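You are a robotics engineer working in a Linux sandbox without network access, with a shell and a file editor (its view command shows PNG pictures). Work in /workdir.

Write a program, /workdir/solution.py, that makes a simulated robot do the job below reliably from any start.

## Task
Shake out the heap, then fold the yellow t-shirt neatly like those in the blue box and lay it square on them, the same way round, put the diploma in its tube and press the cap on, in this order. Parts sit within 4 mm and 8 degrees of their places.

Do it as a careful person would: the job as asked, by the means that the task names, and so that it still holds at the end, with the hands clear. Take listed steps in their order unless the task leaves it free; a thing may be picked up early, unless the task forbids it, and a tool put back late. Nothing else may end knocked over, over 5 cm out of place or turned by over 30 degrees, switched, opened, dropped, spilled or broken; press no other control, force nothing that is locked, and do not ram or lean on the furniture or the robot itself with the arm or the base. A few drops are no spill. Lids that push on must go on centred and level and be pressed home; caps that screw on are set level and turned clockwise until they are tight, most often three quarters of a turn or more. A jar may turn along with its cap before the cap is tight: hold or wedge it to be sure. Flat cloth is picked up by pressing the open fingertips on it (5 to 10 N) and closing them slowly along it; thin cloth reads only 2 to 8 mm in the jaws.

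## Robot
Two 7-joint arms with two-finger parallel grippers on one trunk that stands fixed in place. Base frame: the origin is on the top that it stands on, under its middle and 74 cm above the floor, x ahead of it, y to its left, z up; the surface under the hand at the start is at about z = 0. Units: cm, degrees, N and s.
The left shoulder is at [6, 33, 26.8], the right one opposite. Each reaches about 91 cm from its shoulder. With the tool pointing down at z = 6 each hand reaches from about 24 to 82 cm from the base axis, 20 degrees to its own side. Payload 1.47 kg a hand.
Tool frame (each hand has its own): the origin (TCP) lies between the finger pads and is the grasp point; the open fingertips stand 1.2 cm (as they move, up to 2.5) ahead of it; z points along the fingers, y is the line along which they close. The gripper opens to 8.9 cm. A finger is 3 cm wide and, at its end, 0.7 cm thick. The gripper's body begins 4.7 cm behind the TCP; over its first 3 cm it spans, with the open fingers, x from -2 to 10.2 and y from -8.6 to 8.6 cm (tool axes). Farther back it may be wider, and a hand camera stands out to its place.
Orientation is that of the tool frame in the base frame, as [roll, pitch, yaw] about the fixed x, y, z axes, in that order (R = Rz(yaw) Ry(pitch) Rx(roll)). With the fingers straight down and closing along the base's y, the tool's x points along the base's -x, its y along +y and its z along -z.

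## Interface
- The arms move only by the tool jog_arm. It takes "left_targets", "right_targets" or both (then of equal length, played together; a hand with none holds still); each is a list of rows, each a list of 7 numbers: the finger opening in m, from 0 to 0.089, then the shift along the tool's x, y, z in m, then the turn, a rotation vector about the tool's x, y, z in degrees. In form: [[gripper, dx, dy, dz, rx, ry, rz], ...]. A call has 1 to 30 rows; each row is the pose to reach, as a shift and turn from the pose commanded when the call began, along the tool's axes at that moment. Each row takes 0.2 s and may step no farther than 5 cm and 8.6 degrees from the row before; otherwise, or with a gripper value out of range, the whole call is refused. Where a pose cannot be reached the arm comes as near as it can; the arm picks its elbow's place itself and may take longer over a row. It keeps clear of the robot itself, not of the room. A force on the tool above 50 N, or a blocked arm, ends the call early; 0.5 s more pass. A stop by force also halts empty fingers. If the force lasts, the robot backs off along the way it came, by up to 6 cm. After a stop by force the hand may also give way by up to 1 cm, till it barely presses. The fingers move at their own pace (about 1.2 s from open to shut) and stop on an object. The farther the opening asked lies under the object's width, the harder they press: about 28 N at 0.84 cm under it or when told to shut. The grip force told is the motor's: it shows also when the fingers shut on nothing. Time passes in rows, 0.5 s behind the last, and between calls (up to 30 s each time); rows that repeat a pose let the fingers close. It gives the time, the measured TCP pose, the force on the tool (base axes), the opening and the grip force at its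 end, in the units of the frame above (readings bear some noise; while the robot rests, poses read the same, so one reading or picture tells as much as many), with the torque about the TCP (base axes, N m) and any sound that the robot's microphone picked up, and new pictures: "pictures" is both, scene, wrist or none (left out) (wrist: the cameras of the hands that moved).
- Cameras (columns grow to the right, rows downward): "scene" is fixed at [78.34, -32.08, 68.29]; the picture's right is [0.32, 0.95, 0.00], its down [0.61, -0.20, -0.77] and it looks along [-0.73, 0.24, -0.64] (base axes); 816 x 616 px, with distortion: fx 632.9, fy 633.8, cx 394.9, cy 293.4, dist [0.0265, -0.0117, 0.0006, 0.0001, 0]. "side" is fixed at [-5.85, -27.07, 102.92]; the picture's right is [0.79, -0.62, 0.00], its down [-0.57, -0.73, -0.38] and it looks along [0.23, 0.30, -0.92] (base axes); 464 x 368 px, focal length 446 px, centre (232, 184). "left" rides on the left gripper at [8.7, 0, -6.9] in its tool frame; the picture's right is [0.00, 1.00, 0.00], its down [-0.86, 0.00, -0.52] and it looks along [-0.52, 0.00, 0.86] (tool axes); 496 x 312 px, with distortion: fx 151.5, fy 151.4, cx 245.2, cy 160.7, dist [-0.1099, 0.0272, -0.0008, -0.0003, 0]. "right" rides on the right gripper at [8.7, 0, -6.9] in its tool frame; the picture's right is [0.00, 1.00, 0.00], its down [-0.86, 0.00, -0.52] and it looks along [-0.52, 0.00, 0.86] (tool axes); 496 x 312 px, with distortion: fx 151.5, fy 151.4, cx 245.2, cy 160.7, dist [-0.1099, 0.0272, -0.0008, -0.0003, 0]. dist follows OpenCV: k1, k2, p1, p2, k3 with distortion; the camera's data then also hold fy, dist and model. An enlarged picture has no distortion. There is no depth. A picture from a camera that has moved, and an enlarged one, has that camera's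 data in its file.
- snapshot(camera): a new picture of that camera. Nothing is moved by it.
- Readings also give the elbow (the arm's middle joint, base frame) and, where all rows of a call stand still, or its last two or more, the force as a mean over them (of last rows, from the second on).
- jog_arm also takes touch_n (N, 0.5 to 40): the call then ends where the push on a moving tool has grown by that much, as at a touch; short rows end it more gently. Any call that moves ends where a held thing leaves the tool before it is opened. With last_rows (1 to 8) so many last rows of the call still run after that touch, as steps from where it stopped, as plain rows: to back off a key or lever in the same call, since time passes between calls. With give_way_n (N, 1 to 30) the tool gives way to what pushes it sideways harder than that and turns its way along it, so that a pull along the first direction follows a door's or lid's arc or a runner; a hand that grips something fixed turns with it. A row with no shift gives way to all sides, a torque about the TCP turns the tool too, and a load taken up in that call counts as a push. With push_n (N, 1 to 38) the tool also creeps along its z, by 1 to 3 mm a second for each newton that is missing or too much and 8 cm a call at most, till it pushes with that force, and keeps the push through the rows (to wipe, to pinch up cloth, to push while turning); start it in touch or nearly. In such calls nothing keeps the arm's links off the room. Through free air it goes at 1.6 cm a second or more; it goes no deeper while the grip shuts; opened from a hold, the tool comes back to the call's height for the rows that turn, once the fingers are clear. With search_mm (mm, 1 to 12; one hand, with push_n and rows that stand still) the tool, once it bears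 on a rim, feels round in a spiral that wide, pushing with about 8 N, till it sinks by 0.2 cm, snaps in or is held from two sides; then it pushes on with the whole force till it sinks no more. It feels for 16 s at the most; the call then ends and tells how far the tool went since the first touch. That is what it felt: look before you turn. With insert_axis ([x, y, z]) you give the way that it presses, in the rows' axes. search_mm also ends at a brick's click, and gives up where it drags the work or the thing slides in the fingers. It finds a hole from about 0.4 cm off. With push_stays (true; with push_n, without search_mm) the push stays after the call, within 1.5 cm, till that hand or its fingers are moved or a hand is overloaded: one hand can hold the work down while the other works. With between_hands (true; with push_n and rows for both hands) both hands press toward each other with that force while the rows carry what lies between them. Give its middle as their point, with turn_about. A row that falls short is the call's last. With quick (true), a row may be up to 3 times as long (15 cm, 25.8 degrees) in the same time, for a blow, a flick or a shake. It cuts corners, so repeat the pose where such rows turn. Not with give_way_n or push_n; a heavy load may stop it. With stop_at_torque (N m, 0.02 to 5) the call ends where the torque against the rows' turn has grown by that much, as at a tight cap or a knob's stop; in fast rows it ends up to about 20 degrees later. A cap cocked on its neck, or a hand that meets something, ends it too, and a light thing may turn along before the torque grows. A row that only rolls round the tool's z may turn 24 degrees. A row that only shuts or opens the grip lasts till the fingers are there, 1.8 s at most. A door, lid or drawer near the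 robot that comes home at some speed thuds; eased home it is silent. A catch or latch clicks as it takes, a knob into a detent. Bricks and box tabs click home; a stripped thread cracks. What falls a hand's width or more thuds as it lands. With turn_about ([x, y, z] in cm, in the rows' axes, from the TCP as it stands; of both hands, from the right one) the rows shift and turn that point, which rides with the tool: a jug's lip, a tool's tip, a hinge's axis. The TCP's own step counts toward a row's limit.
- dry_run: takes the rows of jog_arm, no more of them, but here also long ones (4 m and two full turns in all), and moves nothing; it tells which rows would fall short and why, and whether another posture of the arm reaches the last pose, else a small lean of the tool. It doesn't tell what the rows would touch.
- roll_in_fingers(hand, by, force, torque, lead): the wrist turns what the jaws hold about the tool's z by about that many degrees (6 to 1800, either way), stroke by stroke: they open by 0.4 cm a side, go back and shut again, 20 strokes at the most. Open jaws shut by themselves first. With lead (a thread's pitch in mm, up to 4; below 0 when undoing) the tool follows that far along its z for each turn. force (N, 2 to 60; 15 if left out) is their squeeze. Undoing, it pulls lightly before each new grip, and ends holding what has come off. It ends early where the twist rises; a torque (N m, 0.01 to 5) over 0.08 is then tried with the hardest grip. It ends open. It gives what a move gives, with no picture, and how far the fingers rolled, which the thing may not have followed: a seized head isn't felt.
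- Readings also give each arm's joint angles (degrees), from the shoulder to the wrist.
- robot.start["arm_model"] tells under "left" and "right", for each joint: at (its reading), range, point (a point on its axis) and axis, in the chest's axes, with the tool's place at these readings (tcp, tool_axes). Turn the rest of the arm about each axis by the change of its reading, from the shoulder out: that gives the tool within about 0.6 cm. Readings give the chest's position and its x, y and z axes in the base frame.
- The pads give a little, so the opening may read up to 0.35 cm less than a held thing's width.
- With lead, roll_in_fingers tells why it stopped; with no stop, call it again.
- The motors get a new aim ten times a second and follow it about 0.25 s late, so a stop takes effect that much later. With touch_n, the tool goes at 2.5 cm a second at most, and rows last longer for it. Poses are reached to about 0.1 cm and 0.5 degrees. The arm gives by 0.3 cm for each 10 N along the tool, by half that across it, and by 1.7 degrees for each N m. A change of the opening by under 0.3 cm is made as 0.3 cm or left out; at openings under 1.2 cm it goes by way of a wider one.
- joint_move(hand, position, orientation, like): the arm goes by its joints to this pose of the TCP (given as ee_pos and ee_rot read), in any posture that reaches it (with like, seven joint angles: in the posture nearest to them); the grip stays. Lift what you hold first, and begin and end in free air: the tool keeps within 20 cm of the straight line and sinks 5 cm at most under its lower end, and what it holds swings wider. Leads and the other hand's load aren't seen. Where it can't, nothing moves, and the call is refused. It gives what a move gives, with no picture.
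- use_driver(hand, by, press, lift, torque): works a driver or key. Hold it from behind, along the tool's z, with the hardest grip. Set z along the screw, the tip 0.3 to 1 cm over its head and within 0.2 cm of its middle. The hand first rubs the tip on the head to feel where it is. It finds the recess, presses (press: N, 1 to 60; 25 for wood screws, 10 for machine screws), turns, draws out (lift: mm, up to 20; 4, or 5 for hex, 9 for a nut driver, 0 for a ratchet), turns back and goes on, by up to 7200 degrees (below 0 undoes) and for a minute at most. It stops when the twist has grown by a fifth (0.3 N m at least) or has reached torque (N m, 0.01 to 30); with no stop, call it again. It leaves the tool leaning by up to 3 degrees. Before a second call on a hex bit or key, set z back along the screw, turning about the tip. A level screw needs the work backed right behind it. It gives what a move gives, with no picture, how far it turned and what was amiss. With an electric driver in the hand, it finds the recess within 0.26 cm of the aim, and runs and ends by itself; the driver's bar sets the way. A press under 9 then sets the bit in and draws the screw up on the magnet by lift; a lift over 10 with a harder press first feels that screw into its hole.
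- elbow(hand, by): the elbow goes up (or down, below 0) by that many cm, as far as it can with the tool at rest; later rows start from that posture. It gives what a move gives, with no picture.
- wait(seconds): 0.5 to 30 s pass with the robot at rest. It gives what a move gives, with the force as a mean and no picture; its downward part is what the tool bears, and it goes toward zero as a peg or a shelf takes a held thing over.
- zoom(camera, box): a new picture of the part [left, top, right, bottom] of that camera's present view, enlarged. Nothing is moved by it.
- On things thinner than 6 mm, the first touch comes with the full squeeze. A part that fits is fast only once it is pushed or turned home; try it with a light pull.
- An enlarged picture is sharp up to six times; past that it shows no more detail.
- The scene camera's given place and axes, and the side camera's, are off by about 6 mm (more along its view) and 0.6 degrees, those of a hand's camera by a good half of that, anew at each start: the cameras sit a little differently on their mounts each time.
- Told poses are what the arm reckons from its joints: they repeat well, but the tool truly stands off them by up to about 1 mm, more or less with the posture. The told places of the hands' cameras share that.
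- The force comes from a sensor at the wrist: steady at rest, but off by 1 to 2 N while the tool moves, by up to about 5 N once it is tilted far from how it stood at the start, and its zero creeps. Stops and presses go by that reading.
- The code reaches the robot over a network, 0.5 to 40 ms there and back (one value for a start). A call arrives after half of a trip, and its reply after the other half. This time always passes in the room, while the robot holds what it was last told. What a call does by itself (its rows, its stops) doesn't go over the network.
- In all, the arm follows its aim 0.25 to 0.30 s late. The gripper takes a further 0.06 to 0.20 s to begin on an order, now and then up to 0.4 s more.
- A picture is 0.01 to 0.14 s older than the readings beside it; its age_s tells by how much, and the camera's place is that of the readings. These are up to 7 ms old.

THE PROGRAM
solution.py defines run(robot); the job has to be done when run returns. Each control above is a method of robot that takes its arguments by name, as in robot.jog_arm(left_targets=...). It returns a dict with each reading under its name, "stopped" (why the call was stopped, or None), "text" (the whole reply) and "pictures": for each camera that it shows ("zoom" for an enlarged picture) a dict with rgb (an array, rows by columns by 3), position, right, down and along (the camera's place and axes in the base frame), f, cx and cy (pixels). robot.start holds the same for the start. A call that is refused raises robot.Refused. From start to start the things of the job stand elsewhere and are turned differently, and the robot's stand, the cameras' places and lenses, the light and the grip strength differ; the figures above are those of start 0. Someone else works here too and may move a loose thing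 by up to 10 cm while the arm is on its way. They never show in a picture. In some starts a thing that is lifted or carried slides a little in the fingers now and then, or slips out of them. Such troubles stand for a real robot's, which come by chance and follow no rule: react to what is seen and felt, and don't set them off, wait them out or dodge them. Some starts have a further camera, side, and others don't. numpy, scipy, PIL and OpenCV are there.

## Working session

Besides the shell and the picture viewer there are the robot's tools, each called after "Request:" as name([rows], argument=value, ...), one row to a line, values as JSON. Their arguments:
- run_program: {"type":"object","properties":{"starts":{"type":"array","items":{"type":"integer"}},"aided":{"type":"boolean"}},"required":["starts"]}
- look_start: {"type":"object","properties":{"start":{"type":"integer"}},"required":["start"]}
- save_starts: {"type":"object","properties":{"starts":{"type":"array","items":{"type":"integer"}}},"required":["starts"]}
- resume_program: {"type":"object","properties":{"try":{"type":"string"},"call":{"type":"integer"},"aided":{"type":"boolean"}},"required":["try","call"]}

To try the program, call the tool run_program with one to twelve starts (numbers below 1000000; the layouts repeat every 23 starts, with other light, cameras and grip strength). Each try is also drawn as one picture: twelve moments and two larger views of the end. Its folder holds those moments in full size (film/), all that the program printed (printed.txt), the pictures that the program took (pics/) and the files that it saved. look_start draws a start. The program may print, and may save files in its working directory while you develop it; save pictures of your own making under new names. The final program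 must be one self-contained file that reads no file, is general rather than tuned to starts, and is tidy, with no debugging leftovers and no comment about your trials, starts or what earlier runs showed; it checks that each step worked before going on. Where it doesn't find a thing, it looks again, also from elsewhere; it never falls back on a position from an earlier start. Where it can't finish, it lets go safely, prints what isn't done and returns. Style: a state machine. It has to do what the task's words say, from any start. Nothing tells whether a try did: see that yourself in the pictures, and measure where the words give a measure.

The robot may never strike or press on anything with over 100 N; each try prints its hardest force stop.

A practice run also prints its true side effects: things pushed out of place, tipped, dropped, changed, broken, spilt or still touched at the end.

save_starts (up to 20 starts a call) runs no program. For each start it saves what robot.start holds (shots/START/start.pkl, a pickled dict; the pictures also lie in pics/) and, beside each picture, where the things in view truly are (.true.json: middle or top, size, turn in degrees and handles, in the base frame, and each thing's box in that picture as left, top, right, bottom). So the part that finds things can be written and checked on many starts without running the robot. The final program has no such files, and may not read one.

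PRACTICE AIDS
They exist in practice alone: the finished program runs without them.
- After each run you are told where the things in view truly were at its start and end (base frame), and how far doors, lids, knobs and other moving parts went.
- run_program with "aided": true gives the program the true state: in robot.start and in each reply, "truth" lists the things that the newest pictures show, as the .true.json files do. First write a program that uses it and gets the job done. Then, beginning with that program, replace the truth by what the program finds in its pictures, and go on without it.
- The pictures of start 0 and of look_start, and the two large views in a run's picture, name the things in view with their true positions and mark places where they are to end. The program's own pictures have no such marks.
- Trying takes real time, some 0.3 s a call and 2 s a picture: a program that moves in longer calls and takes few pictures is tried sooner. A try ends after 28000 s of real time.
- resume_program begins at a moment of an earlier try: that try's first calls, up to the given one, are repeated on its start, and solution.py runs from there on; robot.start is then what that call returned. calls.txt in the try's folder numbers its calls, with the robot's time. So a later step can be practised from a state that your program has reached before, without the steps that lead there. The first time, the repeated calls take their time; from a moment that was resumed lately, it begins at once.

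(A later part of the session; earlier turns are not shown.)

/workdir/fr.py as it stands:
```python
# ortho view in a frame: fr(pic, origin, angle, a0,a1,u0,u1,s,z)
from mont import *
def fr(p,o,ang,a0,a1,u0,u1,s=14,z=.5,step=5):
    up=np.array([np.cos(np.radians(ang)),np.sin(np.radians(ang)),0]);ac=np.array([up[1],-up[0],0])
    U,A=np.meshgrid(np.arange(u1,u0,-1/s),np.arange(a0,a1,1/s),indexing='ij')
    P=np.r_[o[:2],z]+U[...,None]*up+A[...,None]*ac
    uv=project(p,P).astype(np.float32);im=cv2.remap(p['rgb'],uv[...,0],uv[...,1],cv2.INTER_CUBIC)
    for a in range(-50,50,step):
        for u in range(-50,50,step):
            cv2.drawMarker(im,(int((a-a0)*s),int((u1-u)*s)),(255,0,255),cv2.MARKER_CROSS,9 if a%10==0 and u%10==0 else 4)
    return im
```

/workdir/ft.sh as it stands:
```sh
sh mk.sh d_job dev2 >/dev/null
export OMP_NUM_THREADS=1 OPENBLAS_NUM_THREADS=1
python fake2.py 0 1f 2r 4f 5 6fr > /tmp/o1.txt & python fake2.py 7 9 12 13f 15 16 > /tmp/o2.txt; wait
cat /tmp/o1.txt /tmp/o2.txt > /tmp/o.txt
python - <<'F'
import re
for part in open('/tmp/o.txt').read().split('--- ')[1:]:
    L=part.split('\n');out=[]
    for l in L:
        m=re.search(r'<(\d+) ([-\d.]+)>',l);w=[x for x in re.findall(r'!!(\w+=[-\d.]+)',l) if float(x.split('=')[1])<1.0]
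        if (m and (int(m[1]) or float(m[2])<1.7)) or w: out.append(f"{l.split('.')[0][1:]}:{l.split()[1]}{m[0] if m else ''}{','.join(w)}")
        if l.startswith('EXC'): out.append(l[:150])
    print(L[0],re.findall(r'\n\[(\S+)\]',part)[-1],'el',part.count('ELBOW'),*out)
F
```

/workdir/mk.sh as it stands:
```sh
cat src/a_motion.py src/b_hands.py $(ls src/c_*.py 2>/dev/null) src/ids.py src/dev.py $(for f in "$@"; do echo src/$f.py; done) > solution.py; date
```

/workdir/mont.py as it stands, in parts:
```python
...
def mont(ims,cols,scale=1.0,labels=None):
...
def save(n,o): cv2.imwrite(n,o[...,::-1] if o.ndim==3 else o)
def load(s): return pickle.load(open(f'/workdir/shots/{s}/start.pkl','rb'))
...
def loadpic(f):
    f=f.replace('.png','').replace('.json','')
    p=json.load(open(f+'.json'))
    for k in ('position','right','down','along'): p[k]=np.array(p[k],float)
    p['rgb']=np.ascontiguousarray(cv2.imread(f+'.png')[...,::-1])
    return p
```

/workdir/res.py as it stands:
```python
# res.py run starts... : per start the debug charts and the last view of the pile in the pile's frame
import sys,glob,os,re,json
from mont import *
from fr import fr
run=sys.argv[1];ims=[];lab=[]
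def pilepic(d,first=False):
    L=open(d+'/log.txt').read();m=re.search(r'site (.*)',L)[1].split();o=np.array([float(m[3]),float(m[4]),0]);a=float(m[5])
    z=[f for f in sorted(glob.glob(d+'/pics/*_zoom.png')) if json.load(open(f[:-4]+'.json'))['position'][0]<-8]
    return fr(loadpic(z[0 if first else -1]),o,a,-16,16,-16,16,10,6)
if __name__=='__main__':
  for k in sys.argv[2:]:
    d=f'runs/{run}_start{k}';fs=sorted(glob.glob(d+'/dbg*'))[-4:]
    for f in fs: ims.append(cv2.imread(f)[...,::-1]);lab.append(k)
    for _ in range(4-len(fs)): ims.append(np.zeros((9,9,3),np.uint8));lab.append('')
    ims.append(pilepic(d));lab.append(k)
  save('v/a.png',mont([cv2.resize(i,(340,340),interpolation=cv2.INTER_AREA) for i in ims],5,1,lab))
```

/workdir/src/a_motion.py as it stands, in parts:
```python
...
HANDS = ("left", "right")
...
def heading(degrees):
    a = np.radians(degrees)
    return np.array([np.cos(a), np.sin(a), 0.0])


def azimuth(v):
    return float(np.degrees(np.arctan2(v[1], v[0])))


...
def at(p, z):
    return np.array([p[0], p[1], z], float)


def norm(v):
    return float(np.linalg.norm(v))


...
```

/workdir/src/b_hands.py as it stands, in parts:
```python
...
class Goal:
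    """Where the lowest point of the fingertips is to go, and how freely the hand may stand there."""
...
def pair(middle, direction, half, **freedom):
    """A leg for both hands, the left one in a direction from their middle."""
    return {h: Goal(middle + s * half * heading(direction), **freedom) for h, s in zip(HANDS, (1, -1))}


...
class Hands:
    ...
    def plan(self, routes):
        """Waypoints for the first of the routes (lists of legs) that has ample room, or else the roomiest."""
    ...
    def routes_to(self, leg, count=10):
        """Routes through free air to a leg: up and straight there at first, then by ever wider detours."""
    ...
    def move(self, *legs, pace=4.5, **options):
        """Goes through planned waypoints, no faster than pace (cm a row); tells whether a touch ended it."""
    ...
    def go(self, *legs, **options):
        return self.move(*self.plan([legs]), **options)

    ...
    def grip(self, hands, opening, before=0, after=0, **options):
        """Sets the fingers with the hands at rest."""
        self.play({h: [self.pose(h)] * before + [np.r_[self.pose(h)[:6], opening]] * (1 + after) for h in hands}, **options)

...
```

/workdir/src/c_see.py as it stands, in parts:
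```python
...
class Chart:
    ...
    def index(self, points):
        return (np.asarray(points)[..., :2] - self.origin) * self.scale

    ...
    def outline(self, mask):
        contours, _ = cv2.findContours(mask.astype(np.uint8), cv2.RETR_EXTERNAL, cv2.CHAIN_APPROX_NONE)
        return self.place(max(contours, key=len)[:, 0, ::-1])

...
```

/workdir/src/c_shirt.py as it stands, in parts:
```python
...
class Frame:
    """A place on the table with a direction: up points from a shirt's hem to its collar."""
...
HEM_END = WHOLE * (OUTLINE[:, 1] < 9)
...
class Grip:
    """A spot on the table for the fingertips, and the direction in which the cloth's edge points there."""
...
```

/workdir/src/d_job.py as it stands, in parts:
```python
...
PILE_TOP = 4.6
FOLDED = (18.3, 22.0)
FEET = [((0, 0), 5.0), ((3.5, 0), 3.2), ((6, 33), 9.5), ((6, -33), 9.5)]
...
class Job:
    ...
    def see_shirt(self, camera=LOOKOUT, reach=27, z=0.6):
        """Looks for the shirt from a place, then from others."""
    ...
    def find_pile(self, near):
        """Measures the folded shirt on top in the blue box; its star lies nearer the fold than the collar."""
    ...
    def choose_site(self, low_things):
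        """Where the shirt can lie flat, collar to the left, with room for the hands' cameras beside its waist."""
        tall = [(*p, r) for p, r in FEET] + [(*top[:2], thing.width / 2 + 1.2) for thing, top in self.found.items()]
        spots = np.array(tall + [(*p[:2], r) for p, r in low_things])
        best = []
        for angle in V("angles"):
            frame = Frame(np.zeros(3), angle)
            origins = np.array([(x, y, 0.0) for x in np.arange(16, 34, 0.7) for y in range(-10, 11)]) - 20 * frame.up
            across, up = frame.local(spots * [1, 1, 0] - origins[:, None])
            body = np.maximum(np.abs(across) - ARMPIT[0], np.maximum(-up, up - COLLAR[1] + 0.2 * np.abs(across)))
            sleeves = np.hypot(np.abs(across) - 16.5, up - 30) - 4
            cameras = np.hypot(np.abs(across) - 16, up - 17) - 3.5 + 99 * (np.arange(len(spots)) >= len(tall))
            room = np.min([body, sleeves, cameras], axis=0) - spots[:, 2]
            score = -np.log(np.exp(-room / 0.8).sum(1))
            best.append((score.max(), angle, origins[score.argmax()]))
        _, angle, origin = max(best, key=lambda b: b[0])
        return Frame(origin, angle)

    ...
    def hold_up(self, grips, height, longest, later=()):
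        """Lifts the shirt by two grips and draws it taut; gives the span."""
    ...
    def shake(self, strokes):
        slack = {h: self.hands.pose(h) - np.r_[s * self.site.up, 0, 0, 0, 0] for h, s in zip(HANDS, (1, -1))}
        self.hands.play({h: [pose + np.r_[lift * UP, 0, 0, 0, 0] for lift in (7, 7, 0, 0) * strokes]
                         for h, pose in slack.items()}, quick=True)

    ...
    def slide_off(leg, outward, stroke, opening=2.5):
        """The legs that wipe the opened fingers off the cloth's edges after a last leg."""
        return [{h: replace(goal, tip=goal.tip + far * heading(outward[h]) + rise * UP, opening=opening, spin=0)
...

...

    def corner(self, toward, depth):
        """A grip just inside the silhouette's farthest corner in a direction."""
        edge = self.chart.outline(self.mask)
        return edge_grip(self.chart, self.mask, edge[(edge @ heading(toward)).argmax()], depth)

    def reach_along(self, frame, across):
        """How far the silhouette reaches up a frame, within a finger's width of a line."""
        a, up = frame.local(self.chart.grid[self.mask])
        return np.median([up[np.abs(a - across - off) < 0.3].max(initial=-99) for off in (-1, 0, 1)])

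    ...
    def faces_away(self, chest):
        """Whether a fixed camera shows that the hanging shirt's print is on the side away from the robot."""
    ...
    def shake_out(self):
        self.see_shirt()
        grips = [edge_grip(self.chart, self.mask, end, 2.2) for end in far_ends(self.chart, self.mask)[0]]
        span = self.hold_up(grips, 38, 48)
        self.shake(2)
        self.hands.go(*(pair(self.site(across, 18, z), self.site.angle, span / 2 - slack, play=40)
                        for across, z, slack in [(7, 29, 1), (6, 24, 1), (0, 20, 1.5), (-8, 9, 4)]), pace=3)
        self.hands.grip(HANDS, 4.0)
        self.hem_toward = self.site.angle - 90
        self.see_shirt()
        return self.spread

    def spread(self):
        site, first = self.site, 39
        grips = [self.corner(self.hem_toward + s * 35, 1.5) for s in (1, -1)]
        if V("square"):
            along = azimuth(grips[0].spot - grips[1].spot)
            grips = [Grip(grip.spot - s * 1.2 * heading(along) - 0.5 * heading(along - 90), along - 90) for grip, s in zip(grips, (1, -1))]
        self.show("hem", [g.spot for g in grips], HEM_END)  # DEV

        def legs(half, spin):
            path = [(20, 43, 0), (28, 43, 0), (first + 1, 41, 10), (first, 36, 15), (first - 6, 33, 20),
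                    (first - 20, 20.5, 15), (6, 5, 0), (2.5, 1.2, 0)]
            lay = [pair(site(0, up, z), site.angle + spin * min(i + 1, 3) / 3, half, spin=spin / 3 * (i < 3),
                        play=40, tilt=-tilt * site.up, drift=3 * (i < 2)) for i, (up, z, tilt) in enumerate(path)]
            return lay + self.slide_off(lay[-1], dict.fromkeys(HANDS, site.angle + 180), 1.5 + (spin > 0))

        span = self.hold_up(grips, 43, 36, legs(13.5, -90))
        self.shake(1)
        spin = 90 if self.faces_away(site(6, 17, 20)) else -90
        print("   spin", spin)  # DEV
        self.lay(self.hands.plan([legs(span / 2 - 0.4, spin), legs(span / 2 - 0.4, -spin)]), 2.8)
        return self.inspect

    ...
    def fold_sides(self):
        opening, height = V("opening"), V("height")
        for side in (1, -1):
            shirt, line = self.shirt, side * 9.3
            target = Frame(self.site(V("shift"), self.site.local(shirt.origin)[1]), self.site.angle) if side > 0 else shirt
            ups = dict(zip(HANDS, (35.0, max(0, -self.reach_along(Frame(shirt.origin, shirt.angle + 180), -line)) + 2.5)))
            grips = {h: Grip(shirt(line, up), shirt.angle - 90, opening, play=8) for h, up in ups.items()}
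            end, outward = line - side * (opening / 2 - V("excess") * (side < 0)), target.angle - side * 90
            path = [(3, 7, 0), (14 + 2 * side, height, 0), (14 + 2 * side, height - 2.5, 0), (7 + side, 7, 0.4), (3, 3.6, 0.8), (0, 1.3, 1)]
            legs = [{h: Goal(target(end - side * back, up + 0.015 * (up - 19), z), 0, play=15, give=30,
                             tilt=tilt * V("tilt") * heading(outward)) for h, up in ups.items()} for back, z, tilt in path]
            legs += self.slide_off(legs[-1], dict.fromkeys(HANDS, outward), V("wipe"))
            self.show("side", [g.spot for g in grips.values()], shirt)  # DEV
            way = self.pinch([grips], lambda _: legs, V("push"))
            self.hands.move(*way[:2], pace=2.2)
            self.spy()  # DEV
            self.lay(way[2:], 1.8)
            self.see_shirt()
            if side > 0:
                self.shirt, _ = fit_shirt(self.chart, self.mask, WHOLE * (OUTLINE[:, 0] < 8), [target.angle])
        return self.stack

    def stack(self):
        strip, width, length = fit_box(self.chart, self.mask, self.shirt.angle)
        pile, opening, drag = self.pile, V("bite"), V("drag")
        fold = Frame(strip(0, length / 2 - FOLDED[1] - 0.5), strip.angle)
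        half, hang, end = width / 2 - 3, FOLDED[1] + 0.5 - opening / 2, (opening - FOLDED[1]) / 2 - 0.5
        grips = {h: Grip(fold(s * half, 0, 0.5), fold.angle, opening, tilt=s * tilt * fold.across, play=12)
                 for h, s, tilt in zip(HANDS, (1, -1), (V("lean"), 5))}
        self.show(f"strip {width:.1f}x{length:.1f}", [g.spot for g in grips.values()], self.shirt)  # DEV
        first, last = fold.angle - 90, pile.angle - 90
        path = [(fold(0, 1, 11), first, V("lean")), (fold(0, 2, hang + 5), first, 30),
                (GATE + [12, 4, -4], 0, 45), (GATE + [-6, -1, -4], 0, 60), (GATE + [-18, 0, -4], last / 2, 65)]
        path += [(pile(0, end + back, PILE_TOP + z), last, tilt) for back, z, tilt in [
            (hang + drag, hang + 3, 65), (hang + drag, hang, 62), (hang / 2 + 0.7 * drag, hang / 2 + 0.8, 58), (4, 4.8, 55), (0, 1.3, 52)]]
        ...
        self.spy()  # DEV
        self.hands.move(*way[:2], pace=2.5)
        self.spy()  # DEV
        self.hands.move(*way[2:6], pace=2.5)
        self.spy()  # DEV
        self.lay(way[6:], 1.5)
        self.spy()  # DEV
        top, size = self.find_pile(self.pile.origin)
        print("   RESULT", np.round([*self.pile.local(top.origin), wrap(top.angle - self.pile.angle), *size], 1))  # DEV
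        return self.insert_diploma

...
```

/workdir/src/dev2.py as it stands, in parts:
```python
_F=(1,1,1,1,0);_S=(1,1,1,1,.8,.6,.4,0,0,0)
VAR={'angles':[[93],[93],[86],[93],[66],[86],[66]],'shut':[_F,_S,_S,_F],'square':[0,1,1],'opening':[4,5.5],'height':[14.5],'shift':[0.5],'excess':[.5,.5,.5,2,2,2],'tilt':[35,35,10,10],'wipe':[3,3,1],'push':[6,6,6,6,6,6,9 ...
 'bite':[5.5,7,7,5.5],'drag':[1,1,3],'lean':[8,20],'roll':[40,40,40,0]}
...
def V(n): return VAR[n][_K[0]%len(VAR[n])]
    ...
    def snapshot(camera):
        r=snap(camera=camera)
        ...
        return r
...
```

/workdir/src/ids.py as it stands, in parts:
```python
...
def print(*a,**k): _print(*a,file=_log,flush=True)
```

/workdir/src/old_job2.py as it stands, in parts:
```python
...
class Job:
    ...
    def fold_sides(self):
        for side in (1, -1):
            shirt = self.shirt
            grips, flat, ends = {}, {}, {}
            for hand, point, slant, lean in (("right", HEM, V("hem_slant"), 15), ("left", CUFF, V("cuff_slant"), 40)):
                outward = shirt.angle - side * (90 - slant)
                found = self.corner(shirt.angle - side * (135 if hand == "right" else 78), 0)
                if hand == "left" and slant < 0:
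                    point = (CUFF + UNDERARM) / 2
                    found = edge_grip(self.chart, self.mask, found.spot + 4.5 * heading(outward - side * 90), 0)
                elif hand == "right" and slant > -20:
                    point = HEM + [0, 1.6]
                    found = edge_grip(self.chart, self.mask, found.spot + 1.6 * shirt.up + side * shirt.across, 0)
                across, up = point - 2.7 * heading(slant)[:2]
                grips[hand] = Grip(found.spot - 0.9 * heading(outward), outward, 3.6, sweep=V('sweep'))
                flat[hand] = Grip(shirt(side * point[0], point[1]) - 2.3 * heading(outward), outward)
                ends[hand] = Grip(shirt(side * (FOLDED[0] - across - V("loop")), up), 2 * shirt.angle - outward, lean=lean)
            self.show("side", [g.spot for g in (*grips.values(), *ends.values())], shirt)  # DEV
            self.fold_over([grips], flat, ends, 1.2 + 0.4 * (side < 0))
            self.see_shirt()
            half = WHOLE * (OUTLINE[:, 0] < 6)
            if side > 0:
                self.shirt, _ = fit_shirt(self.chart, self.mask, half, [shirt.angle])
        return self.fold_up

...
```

View /workdir/v/a.png

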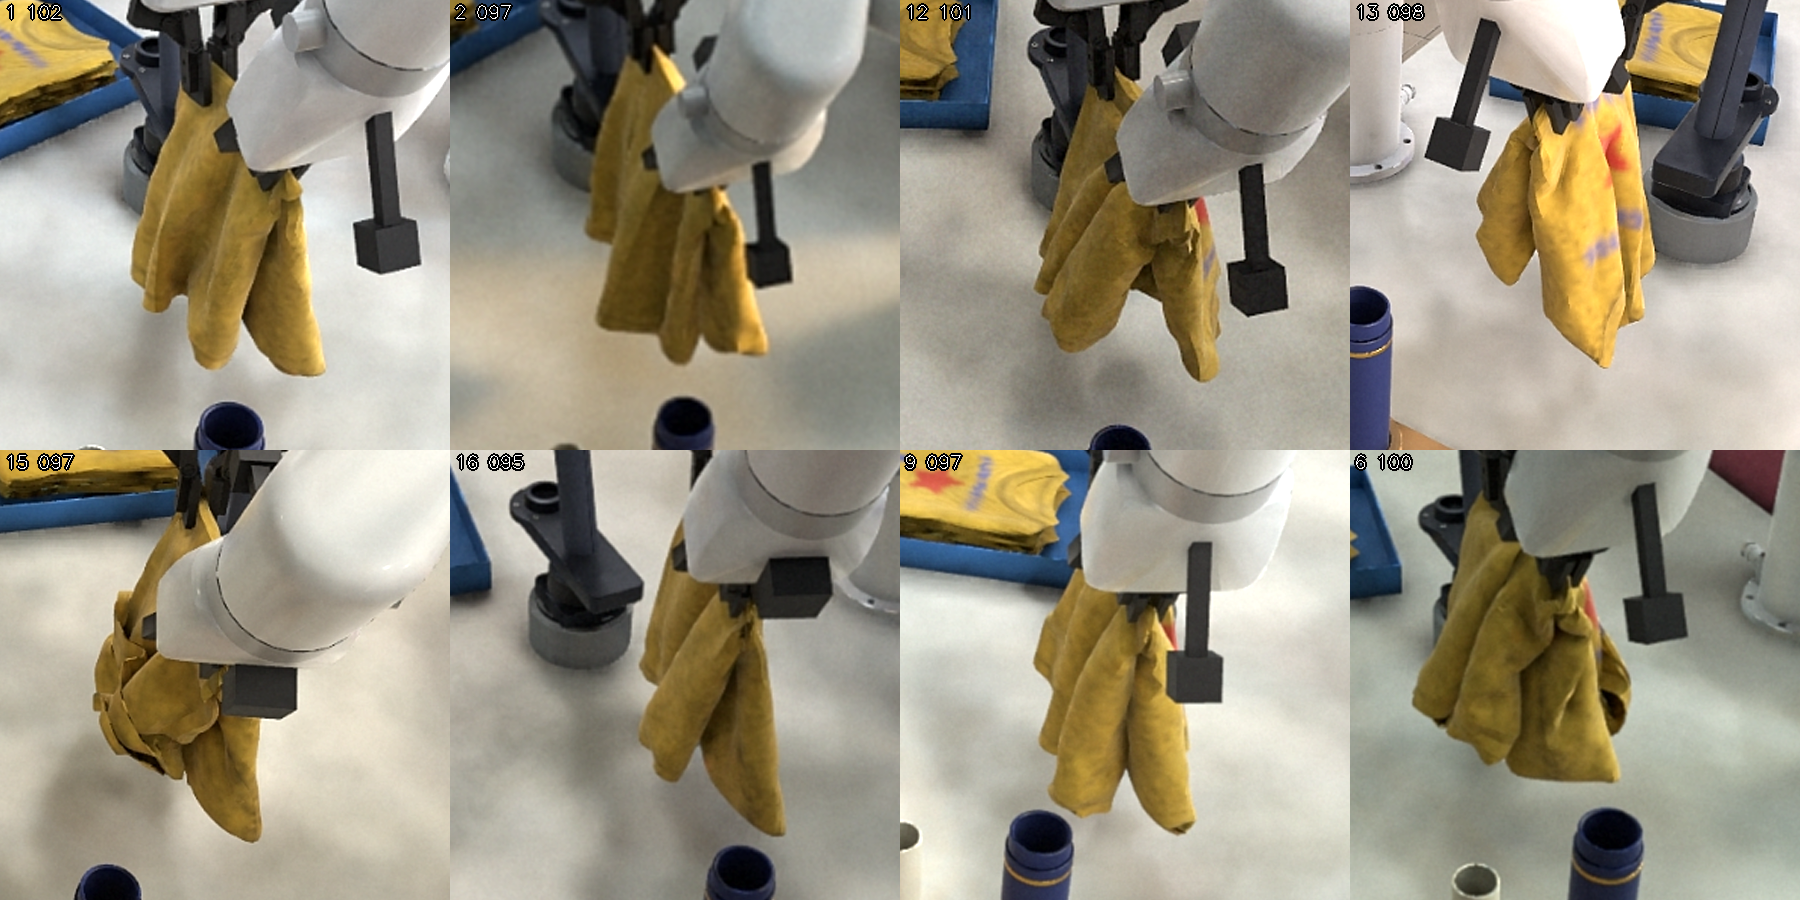

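```bash
cd /workdir && python res.py 014 7 16 15 13
```

```text
(no output)
```

View /workdir/v/a.png

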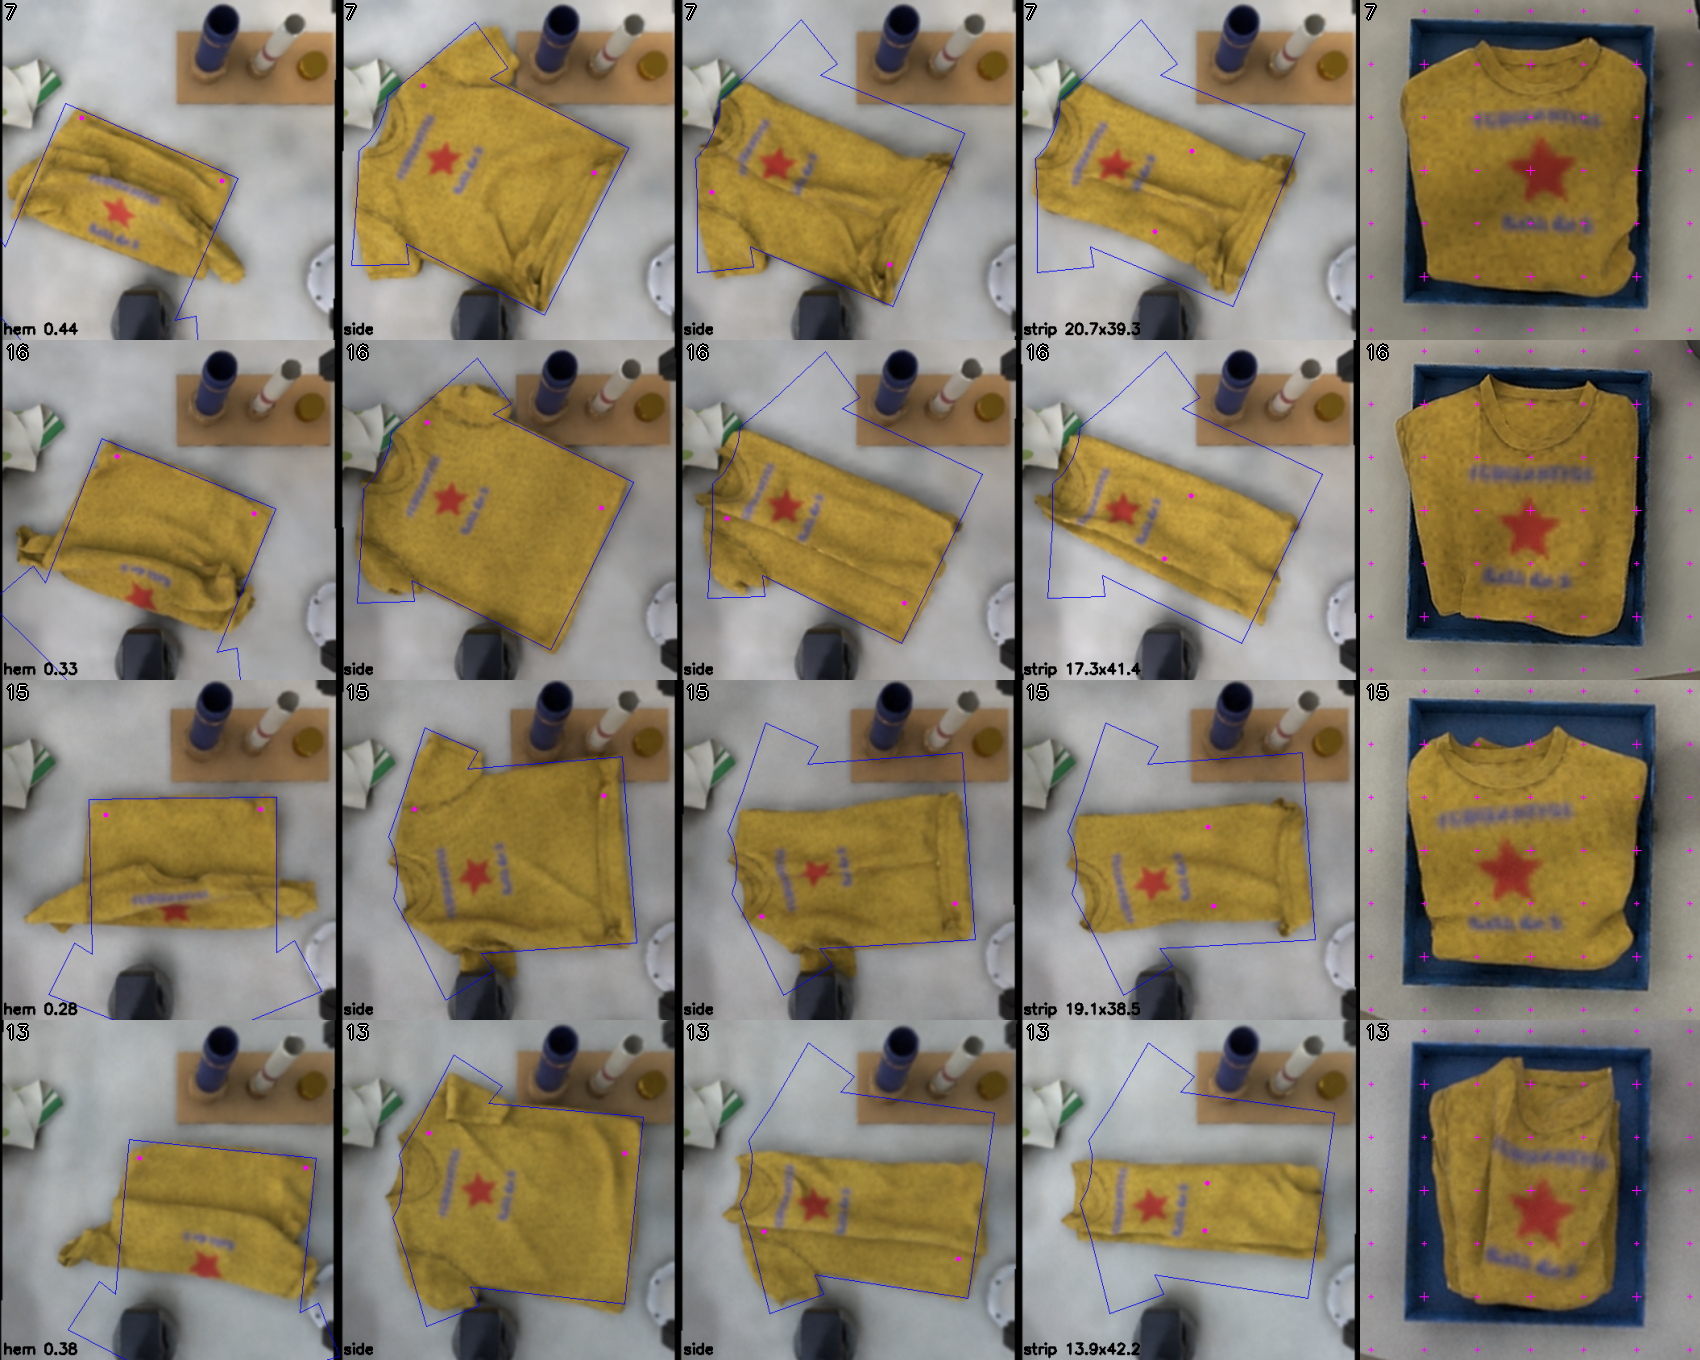

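```bash
cd /workdir && python - <<'F'
import re,numpy as np
for k in [0,1,2,4,6,7,9,12,13,15,16]:
    L=open(f'runs/014_start{k}/log.txt').read();o=[]
    for s in('STATE fold_sides','STATE stack'):
        t=[x for x in L.split(s)[0].split('\n') if 'truth' in x][-1].split()[1:];c=np.array(eval(t[2]));n=np.array(eval(t[3]))
        o.append(f"open{t[0]} top{t[1]} len{np.linalg.norm(c[:2].mean(0)-n):.1f} hem{np.linalg.norm(c[0]-c[1]):.1f}")
    print(k,*o)
F
python - <<'F'
import json
for t in json.load(open('/workdir/shots/0/pics/000_scene.true.json'))['things']: print({k:v for k,v in t.items() if k!='box'})
F
sed -i 's/            best.append((score.max(), angle, origins\[score.argmax()\]))/&\n            if DEBUG_PLAN: print("   SITE", best[-1], room[score.argmax()].min())  # DEV/' src/d_job.py; cp src/dev2.py /tmp/dev2.bak; sed -i "s/'angles':\[\[93\]/'angles':[list(range(60,100,3))/" src/dev2.py; sh mk.sh d_job dev2; DP=1 timeout 100 python fake2.py 0 | grep SITE; cp /tmp/dev2.bak src/dev2.py
```

```text
0 open0.86 top3.3 len36.5 hem26.9 open0.5 top3.7 len35.5 hem22.5
1 open0.84 top3.9 len38.7 hem30.1 open0.44 top4.5 len40.4 hem5.1
2 open0.84 top3.2 len39.5 hem29.7 open0.52 top3.3 len40.8 hem11.8
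4 open0.8 top3.8 len34.9 hem27.6 open0.41 top4.5 len35.7 hem14.6
6 open0.85 top3.2 len38.7 hem28.0 open0.41 top4.4 len37.7 hem8.9
7 open0.85 top3.3 len35.7 hem24.7 open0.54 top3.4 len37.0 hem23.3
9 open0.82 top3.4 len37.2 hem28.9 open0.47 top3.5 len36.7 hem16.4
12 open0.85 top4.0 len38.8 hem30.2 open0.47 top3.7 len40.0 hem9.3
13 open0.86 top3.3 len38.4 hem29.4 open0.41 top3.5 len39.2 hem8.2
15 open0.79 top3.7 len32.8 hem28.1 open0.48 top4.1 len32.5 hem22.6
16 open0.87 top3.7 len38.7 hem30.2 open0.49 top3.7 len40.9 hem11.1
{'name': 'yellow t-shirt', 'centre': [17.8, -11.0, 3.2], 'corners': [[22.5, -22.7, 0.8], [27.6, -15.4, 0.2], [10.7, -1.0, 0.4], [7.7, -5.9, 0.4]], 'top_z': 11.1, 'own_corners': [[9.9, -11.5, 0.2], [17.1, -10.6, 0.1], [22.7, -20.8, 0.1], [12.3, -3.3, 0.1]], 'lies_open': 0.2, 'neck': [26.2, -13.2, 0.5]}
{'name': 'rolled diploma', 'centre': [41.0, -18.4, 8.0], 'size': [2.7, 2.7, 14.8], 'yaw': 0.0, 'tilt': 0, 'foot_top_z': [0.6, 15.4]}
{'name': 'gold tube cap', 'centre': [41.0, -26.9, 1.6], 'size': [4.4, 4.4, 1.9], 'yaw': 0.0, 'tilt': 0, 'foot_top_z': [0.6, 2.5]}
{'name': 'blue diploma tube', 'centre': [41.0, -9.9, 8.5], 'size': [4.2, 4.2, 15.7], 'yaw': 0.0, 'tilt': 0, 'foot_top_z': [0.6, 16.3]}
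{'name': 'diploma board', 'centre': [41.0, -17.9, 2.3], 'size': [12.0, 26.0, 4.6], 'yaw': 0.0, 'tilt': 0, 'foot_top_z': [0.0, 4.6]}
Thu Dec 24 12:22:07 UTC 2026
   SITE (np.float64(-2.1386679494619005), 60, array([ 13.7       , -19.32050808,   0.        ])) -1.1715395760934744
   SITE (np.float64(-2.680302448664617), 63, array([ 13.92019001, -17.82013048,   0.        ])) -1.773940010541442
   SITE (np.float64(-2.825146538396504), 66, array([ 14.16526714, -17.27090915,   0.        ])) -1.7320820393949115
   SITE (np.float64(-2.8210127335206843), 69, array([ 15.13264101, -16.67160853,   0.        ])) -1.6654238809432167
   SITE (np.float64(-2.3882016391818377), 72, array([ 16.11966011, -26.02113033,   0.        ])) -1.1186157831815864
   SITE (np.float64(-2.183195618598997), 75, array([ 16.4236191 , -26.31851653,   0.        ])) -0.6476094213596797
   SITE (np.float64(-2.20704361645774), 78, array([ 16.74176618, -26.56295201,   0.        ])) -0.9702781877364384
   SITE (np.float64(-2.601676274558158), 81, array([ 17.0713107 , -25.75376681,   0.        ])) -1.1528370921739235
   SITE (np.float64(-2.9278328494616015), 84, array([ 18.10943073, -24.89043791,   0.        ])) -1.6806158809284346
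   SITE (np.float64(-2.9612738426884304), 87, array([ 19.15328088, -23.9725907 ,   0.        ])) -1.6135429446268477
   SITE (np.float64(-2.5597599465874166), 90, array([ 20.9, -23. ,   0. ])) -1.2976033447834183
   SITE (np.float64(-2.116470096286213), 93, array([ 22.64671912, -21.9725907 ,   0.        ])) -0.5294773334281055
   SITE (np.float64(-2.4991533064771443), 96, array([ 23.69056927, -20.89043791,   0.        ])) -0.6742869236121596
   SITE (np.float64(-3.1092732540885164), 99, array([ 24.0286893 , -19.75376681,   0.        ])) -1.3142228736446109
```

```bash
cd /workdir && for k in 0 4 7 15 1 2 6 9 12 13 16; do echo $k $(grep -m1 spin runs/014_start$k/log.txt) $(awk '/STATE spread/,/STATE inspect/' runs/014_start$k/log.txt | grep '] lay' | tail -3 | head -1 | sed 's/F\[[^]]*\]//g' | cut -d' ' -f3-); done; python - <<'F'
import glob,re,sys
sys.path.insert(0,'/workdir')
from mont import *
ims=[];lab=[]
for k in [0,15,4,7,1,12,9,2]:
    d=f'/workdir/runs/014_start{k}';f=sorted(glob.glob(d+'/pics/*_scene.png'))[2];n=int(f[-13:-10])
    ims.append(loadpic(d+f'/pics/{n+1:03d}_right.png')['rgb'][60:,70:430]);lab.append(k)
save('/workdir/v/a.png',mont(ims,4,1.2,lab))
F
```

```text
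0 spin 90 l:[9.2,-20.2,1.7] [35,7,17] w0.44 r:[35.8,-18.6,1.8] [160,-20,-6] w0.57
4 spin 90 l:[8.8,-20.3,1.5] [43,-13,15] w0.31 r:[36.4,-18.7,2.1] [147,-30,19] w0.41
7 spin 90 l:[3.4,-9.9,1.6] [-5,10,-15] w0.36 r:[27.0,-20.2,1.6] [115,14,-5] w0.43
15 spin 90 l:[9.4,-20.3,1.8] [4,-14,12] w0.40 r:[35.8,-18.9,2.1] [183,-24,23] w0.40
1 spin -90 l:[35.0,-18.9,1.7] [-140,-18,0] w0.62 r:[10.2,-20.2,1.6] [3,-2,30] w0.39
2 spin -90 l:[32.7,-22.2,1.5] [-184,-12,-11] w0.44 r:[6.3,-20.6,1.7] [-4,3,36] w0.28
6 spin -90 l:[31.3,-22.3,1.2] [-184,0,0] w0.48 r:[6.4,-20.4,1.5] [-4,3,36] w0.35
9 spin -90 l:[36.0,-18.8,2.2] [-177,-36,-2] w0.60 r:[8.9,-19.9,1.9] [3,-27,24] w0.36
12 spin -90 l:[35.8,-18.8,2.2] [-177,-36,-2] w0.45 r:[9.2,-20.2,2.0] [3,-27,24] w0.32
13 spin -90 l:[32.7,-22.4,1.6] [-140,-12,-10] w0.40 r:[5.2,-20.4,2.0] [-51,4,36] w0.36
16 spin -90 l:[27.0,-20.1,1.2] [-25,1,-1] w0.39 r:[3.5,-9.7,1.8] [-41,23,-1] w0.37
```

View /workdir/v/a.png

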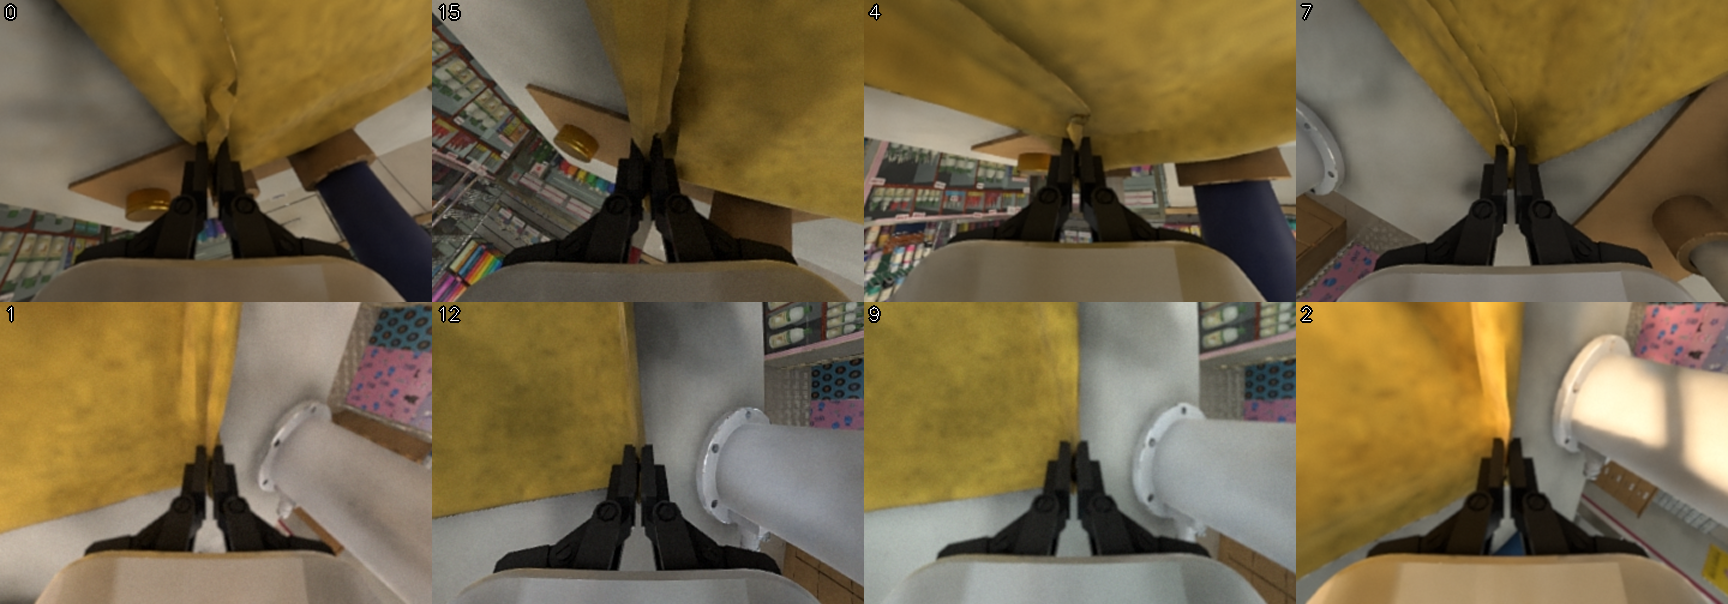

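```bash
cd /workdir && cp src/d_job.py src/old_job3.py && python - <<'F'
s=open('src/d_job.py').read()
def rep(a,b,new):
    global s
    i=s.index(a);j=s.index(b,i);s=s[:i]+new+s[j:]
rep('    def corner(self','    def reach_along','''    def hem_grips(self, depth, opening):
        """Two grips at the ends of the silhouette's side that faces where the hem was left."""
        edge = self.chart.outline(self.mask)
        left, right = (edge[(edge @ heading(self.hem_toward + s * 35)).argmax()] for s in (1, -1))
        hem, half = Frame(at(left + right, 0) / 2, azimuth(left - right) - 90), norm(left - right) / 2 - 1.8
        return [Grip(hem(across, self.reach_along(hem, across) - depth), hem.angle, opening) for across in (-half, half)]

''')
rep('        span = self.hold_up(grips, 38, 48)','        def legs(half, spin)','''        site, half = self.site, self.hold_up(grips, 38, 48) / 2
        away = self.faces_away(site(6, 17, 24))
        print("   away", away)  # DEV
        self.facing = 1 if away or not V("choose") else -1
        legs = [pair(site(0.5 + self.facing * across, 18, z), site.angle, half - slack, play=40)
                for across, z, slack in [(5.5, 38, 0.3), (6.5, 29, 1), (5.5, 24, 1), (-0.5, 20, 1.5), (-8.5, 9, 4)]]
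        way = self.hands.plan([legs])
        self.hands.move(way[0], pace=2.5)
        self.shake(2)
        self.hands.move(*way[1:], pace=3)
        self.hands.grip(HANDS, 4.0)
        self.hem_toward = site.angle - 90 * self.facing
        self.see_shirt()
        return self.spread

    def spread(self):
        site, first = self.site, 39
        grips = self.hem_grips(*V("hem"))
        self.show("hem", [g.spot for g in grips], HEM_END)  # DEV

''')
s=s.replace('legs(13.5, -90))','legs(13.5, -90 * self.facing))').replace('(6, 5, 0), (2.5, 1.2, 0)]','(6, 5, 0), (2.0, 1.0, 0)]')
rep('        opening, height = V("opening")','            self.show("side"','''        for side in (1, -1):
            shirt, line, outward = self.shirt, side * V("line"), self.shirt.angle - side * 90
            ups = dict(zip(HANDS, (35.0, 2.5 - self.reach_along(Frame(shirt.origin, shirt.angle + 180), -line))))
            grips = {h: Grip(shirt(line, up), shirt.angle - 90, V("opening"), play=8) for h, up in ups.items()}
            end = V("excess")[side < 0]
            path = [(3, 7, 0), (14 + side, 14.5, 0), (14 + side, 12, 0), *V("path"), (-end, 1.3, 20)]
            legs = [{h: Goal(shirt(line - side * back, up + 0.015 * (up - 19), z), 0, play=15, give=30,
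                             tilt=tilt * heading(outward)) for h, up in ups.items()} for back, z, tilt in path]
            legs += self.slide_off(legs[-1], dict.fromkeys(HANDS, outward), 1.5)
''')
s=s.replace('[target.angle])','[shirt.angle])')
s=s.replace('FOLDED = (18.3, 22.0)','FOLDED = (17.6, 21.5)').replace('half, hang, end = width / 2 - 3,','half, hang, end = V("half"),')
s=s.replace('''        print("   RESULT"''','''        for across, up, opening in [(0, -8.5, 8.8), (0, -8.5, 2), (0, -6, 8.8)]:  # DEV
            leg = {"right": Goal(top(across, up, 12), opening, (top.angle, top.angle + 180), give=0)}  # DEV
            self.hands.move(*self.hands.plan(self.hands.routes_to(leg)))  # DEV
            self.hands.go({"right": Goal(top(across, up, 4), give=0)}, pace=1, touch_n=8)  # DEV
            self.hands.go({"right": Goal(top(across, up, 12), give=0)})  # DEV
            self.robot.snapshot(camera="right")  # DEV
        self.find_pile(self.pile.origin)  # DEV
        self.spy()  # DEV
        print("   RESULT"''')
open('src/d_job.py','w').write(s)
s=open('src/dev2.py').read()
rep('VAR={','ORDER','''_A=[(7,7,8),(2,3.6,16)];_B=[(8,6,10),(3,2.8,20)]
VAR={'angles':[[93]],'shut':[_S],'choose':[1,0,0,0,1,0,0,0,0,0,0,0],'hem':[(1.2,3.6),(.5,3.4),(1.2,3),(.5,3.4),(1.2,3.6),(.2,3),(.2,3),(1.2,3.6),(.5,3.4),(1.2,3),(1,3),(1.2,3.6)],'line':[9.2,9.2,8.7],'opening':[4],'excess':[(1,0),(1,1),(2,1),(2,2)],'path':[_A,_B,_B,_A,_B],'push':[7],
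 'bite':[7,7,8.5,8.5],'drag':[1],'lean':[8],'roll':[40],'half':[6,4.8]}
''')
open('src/dev2.py','w').write(s)
F
sh ft.sh
```

```text
0 211.3|40 el 8
1f 207.3|68 el 6
2r 240.6|110 el 9 113:pinch<1 1.7>
4f 206.9|135 el 6
5 213.8|175 el 6 80:pinch<1 1.7>
6fr 238.8|226 el 6 96:lay<1 2.1> 108:pinch<1 1.6>
7 216.2|26 el 7
9 217.9|94 el 7 79:pinch<5 0.5> 93:layright=0.5 97:look<4 1.3> 146:look<1 2.2>
12 220.6|138 el 8 82:pinch<1 1.6>
13f 206.9|177 el 6 78:pinch<1 1.6>
15 209.1|211 el 8 75:pinch<1 1.6>
16 216.0|261 el 7 78:pinch<4 1.1>
```

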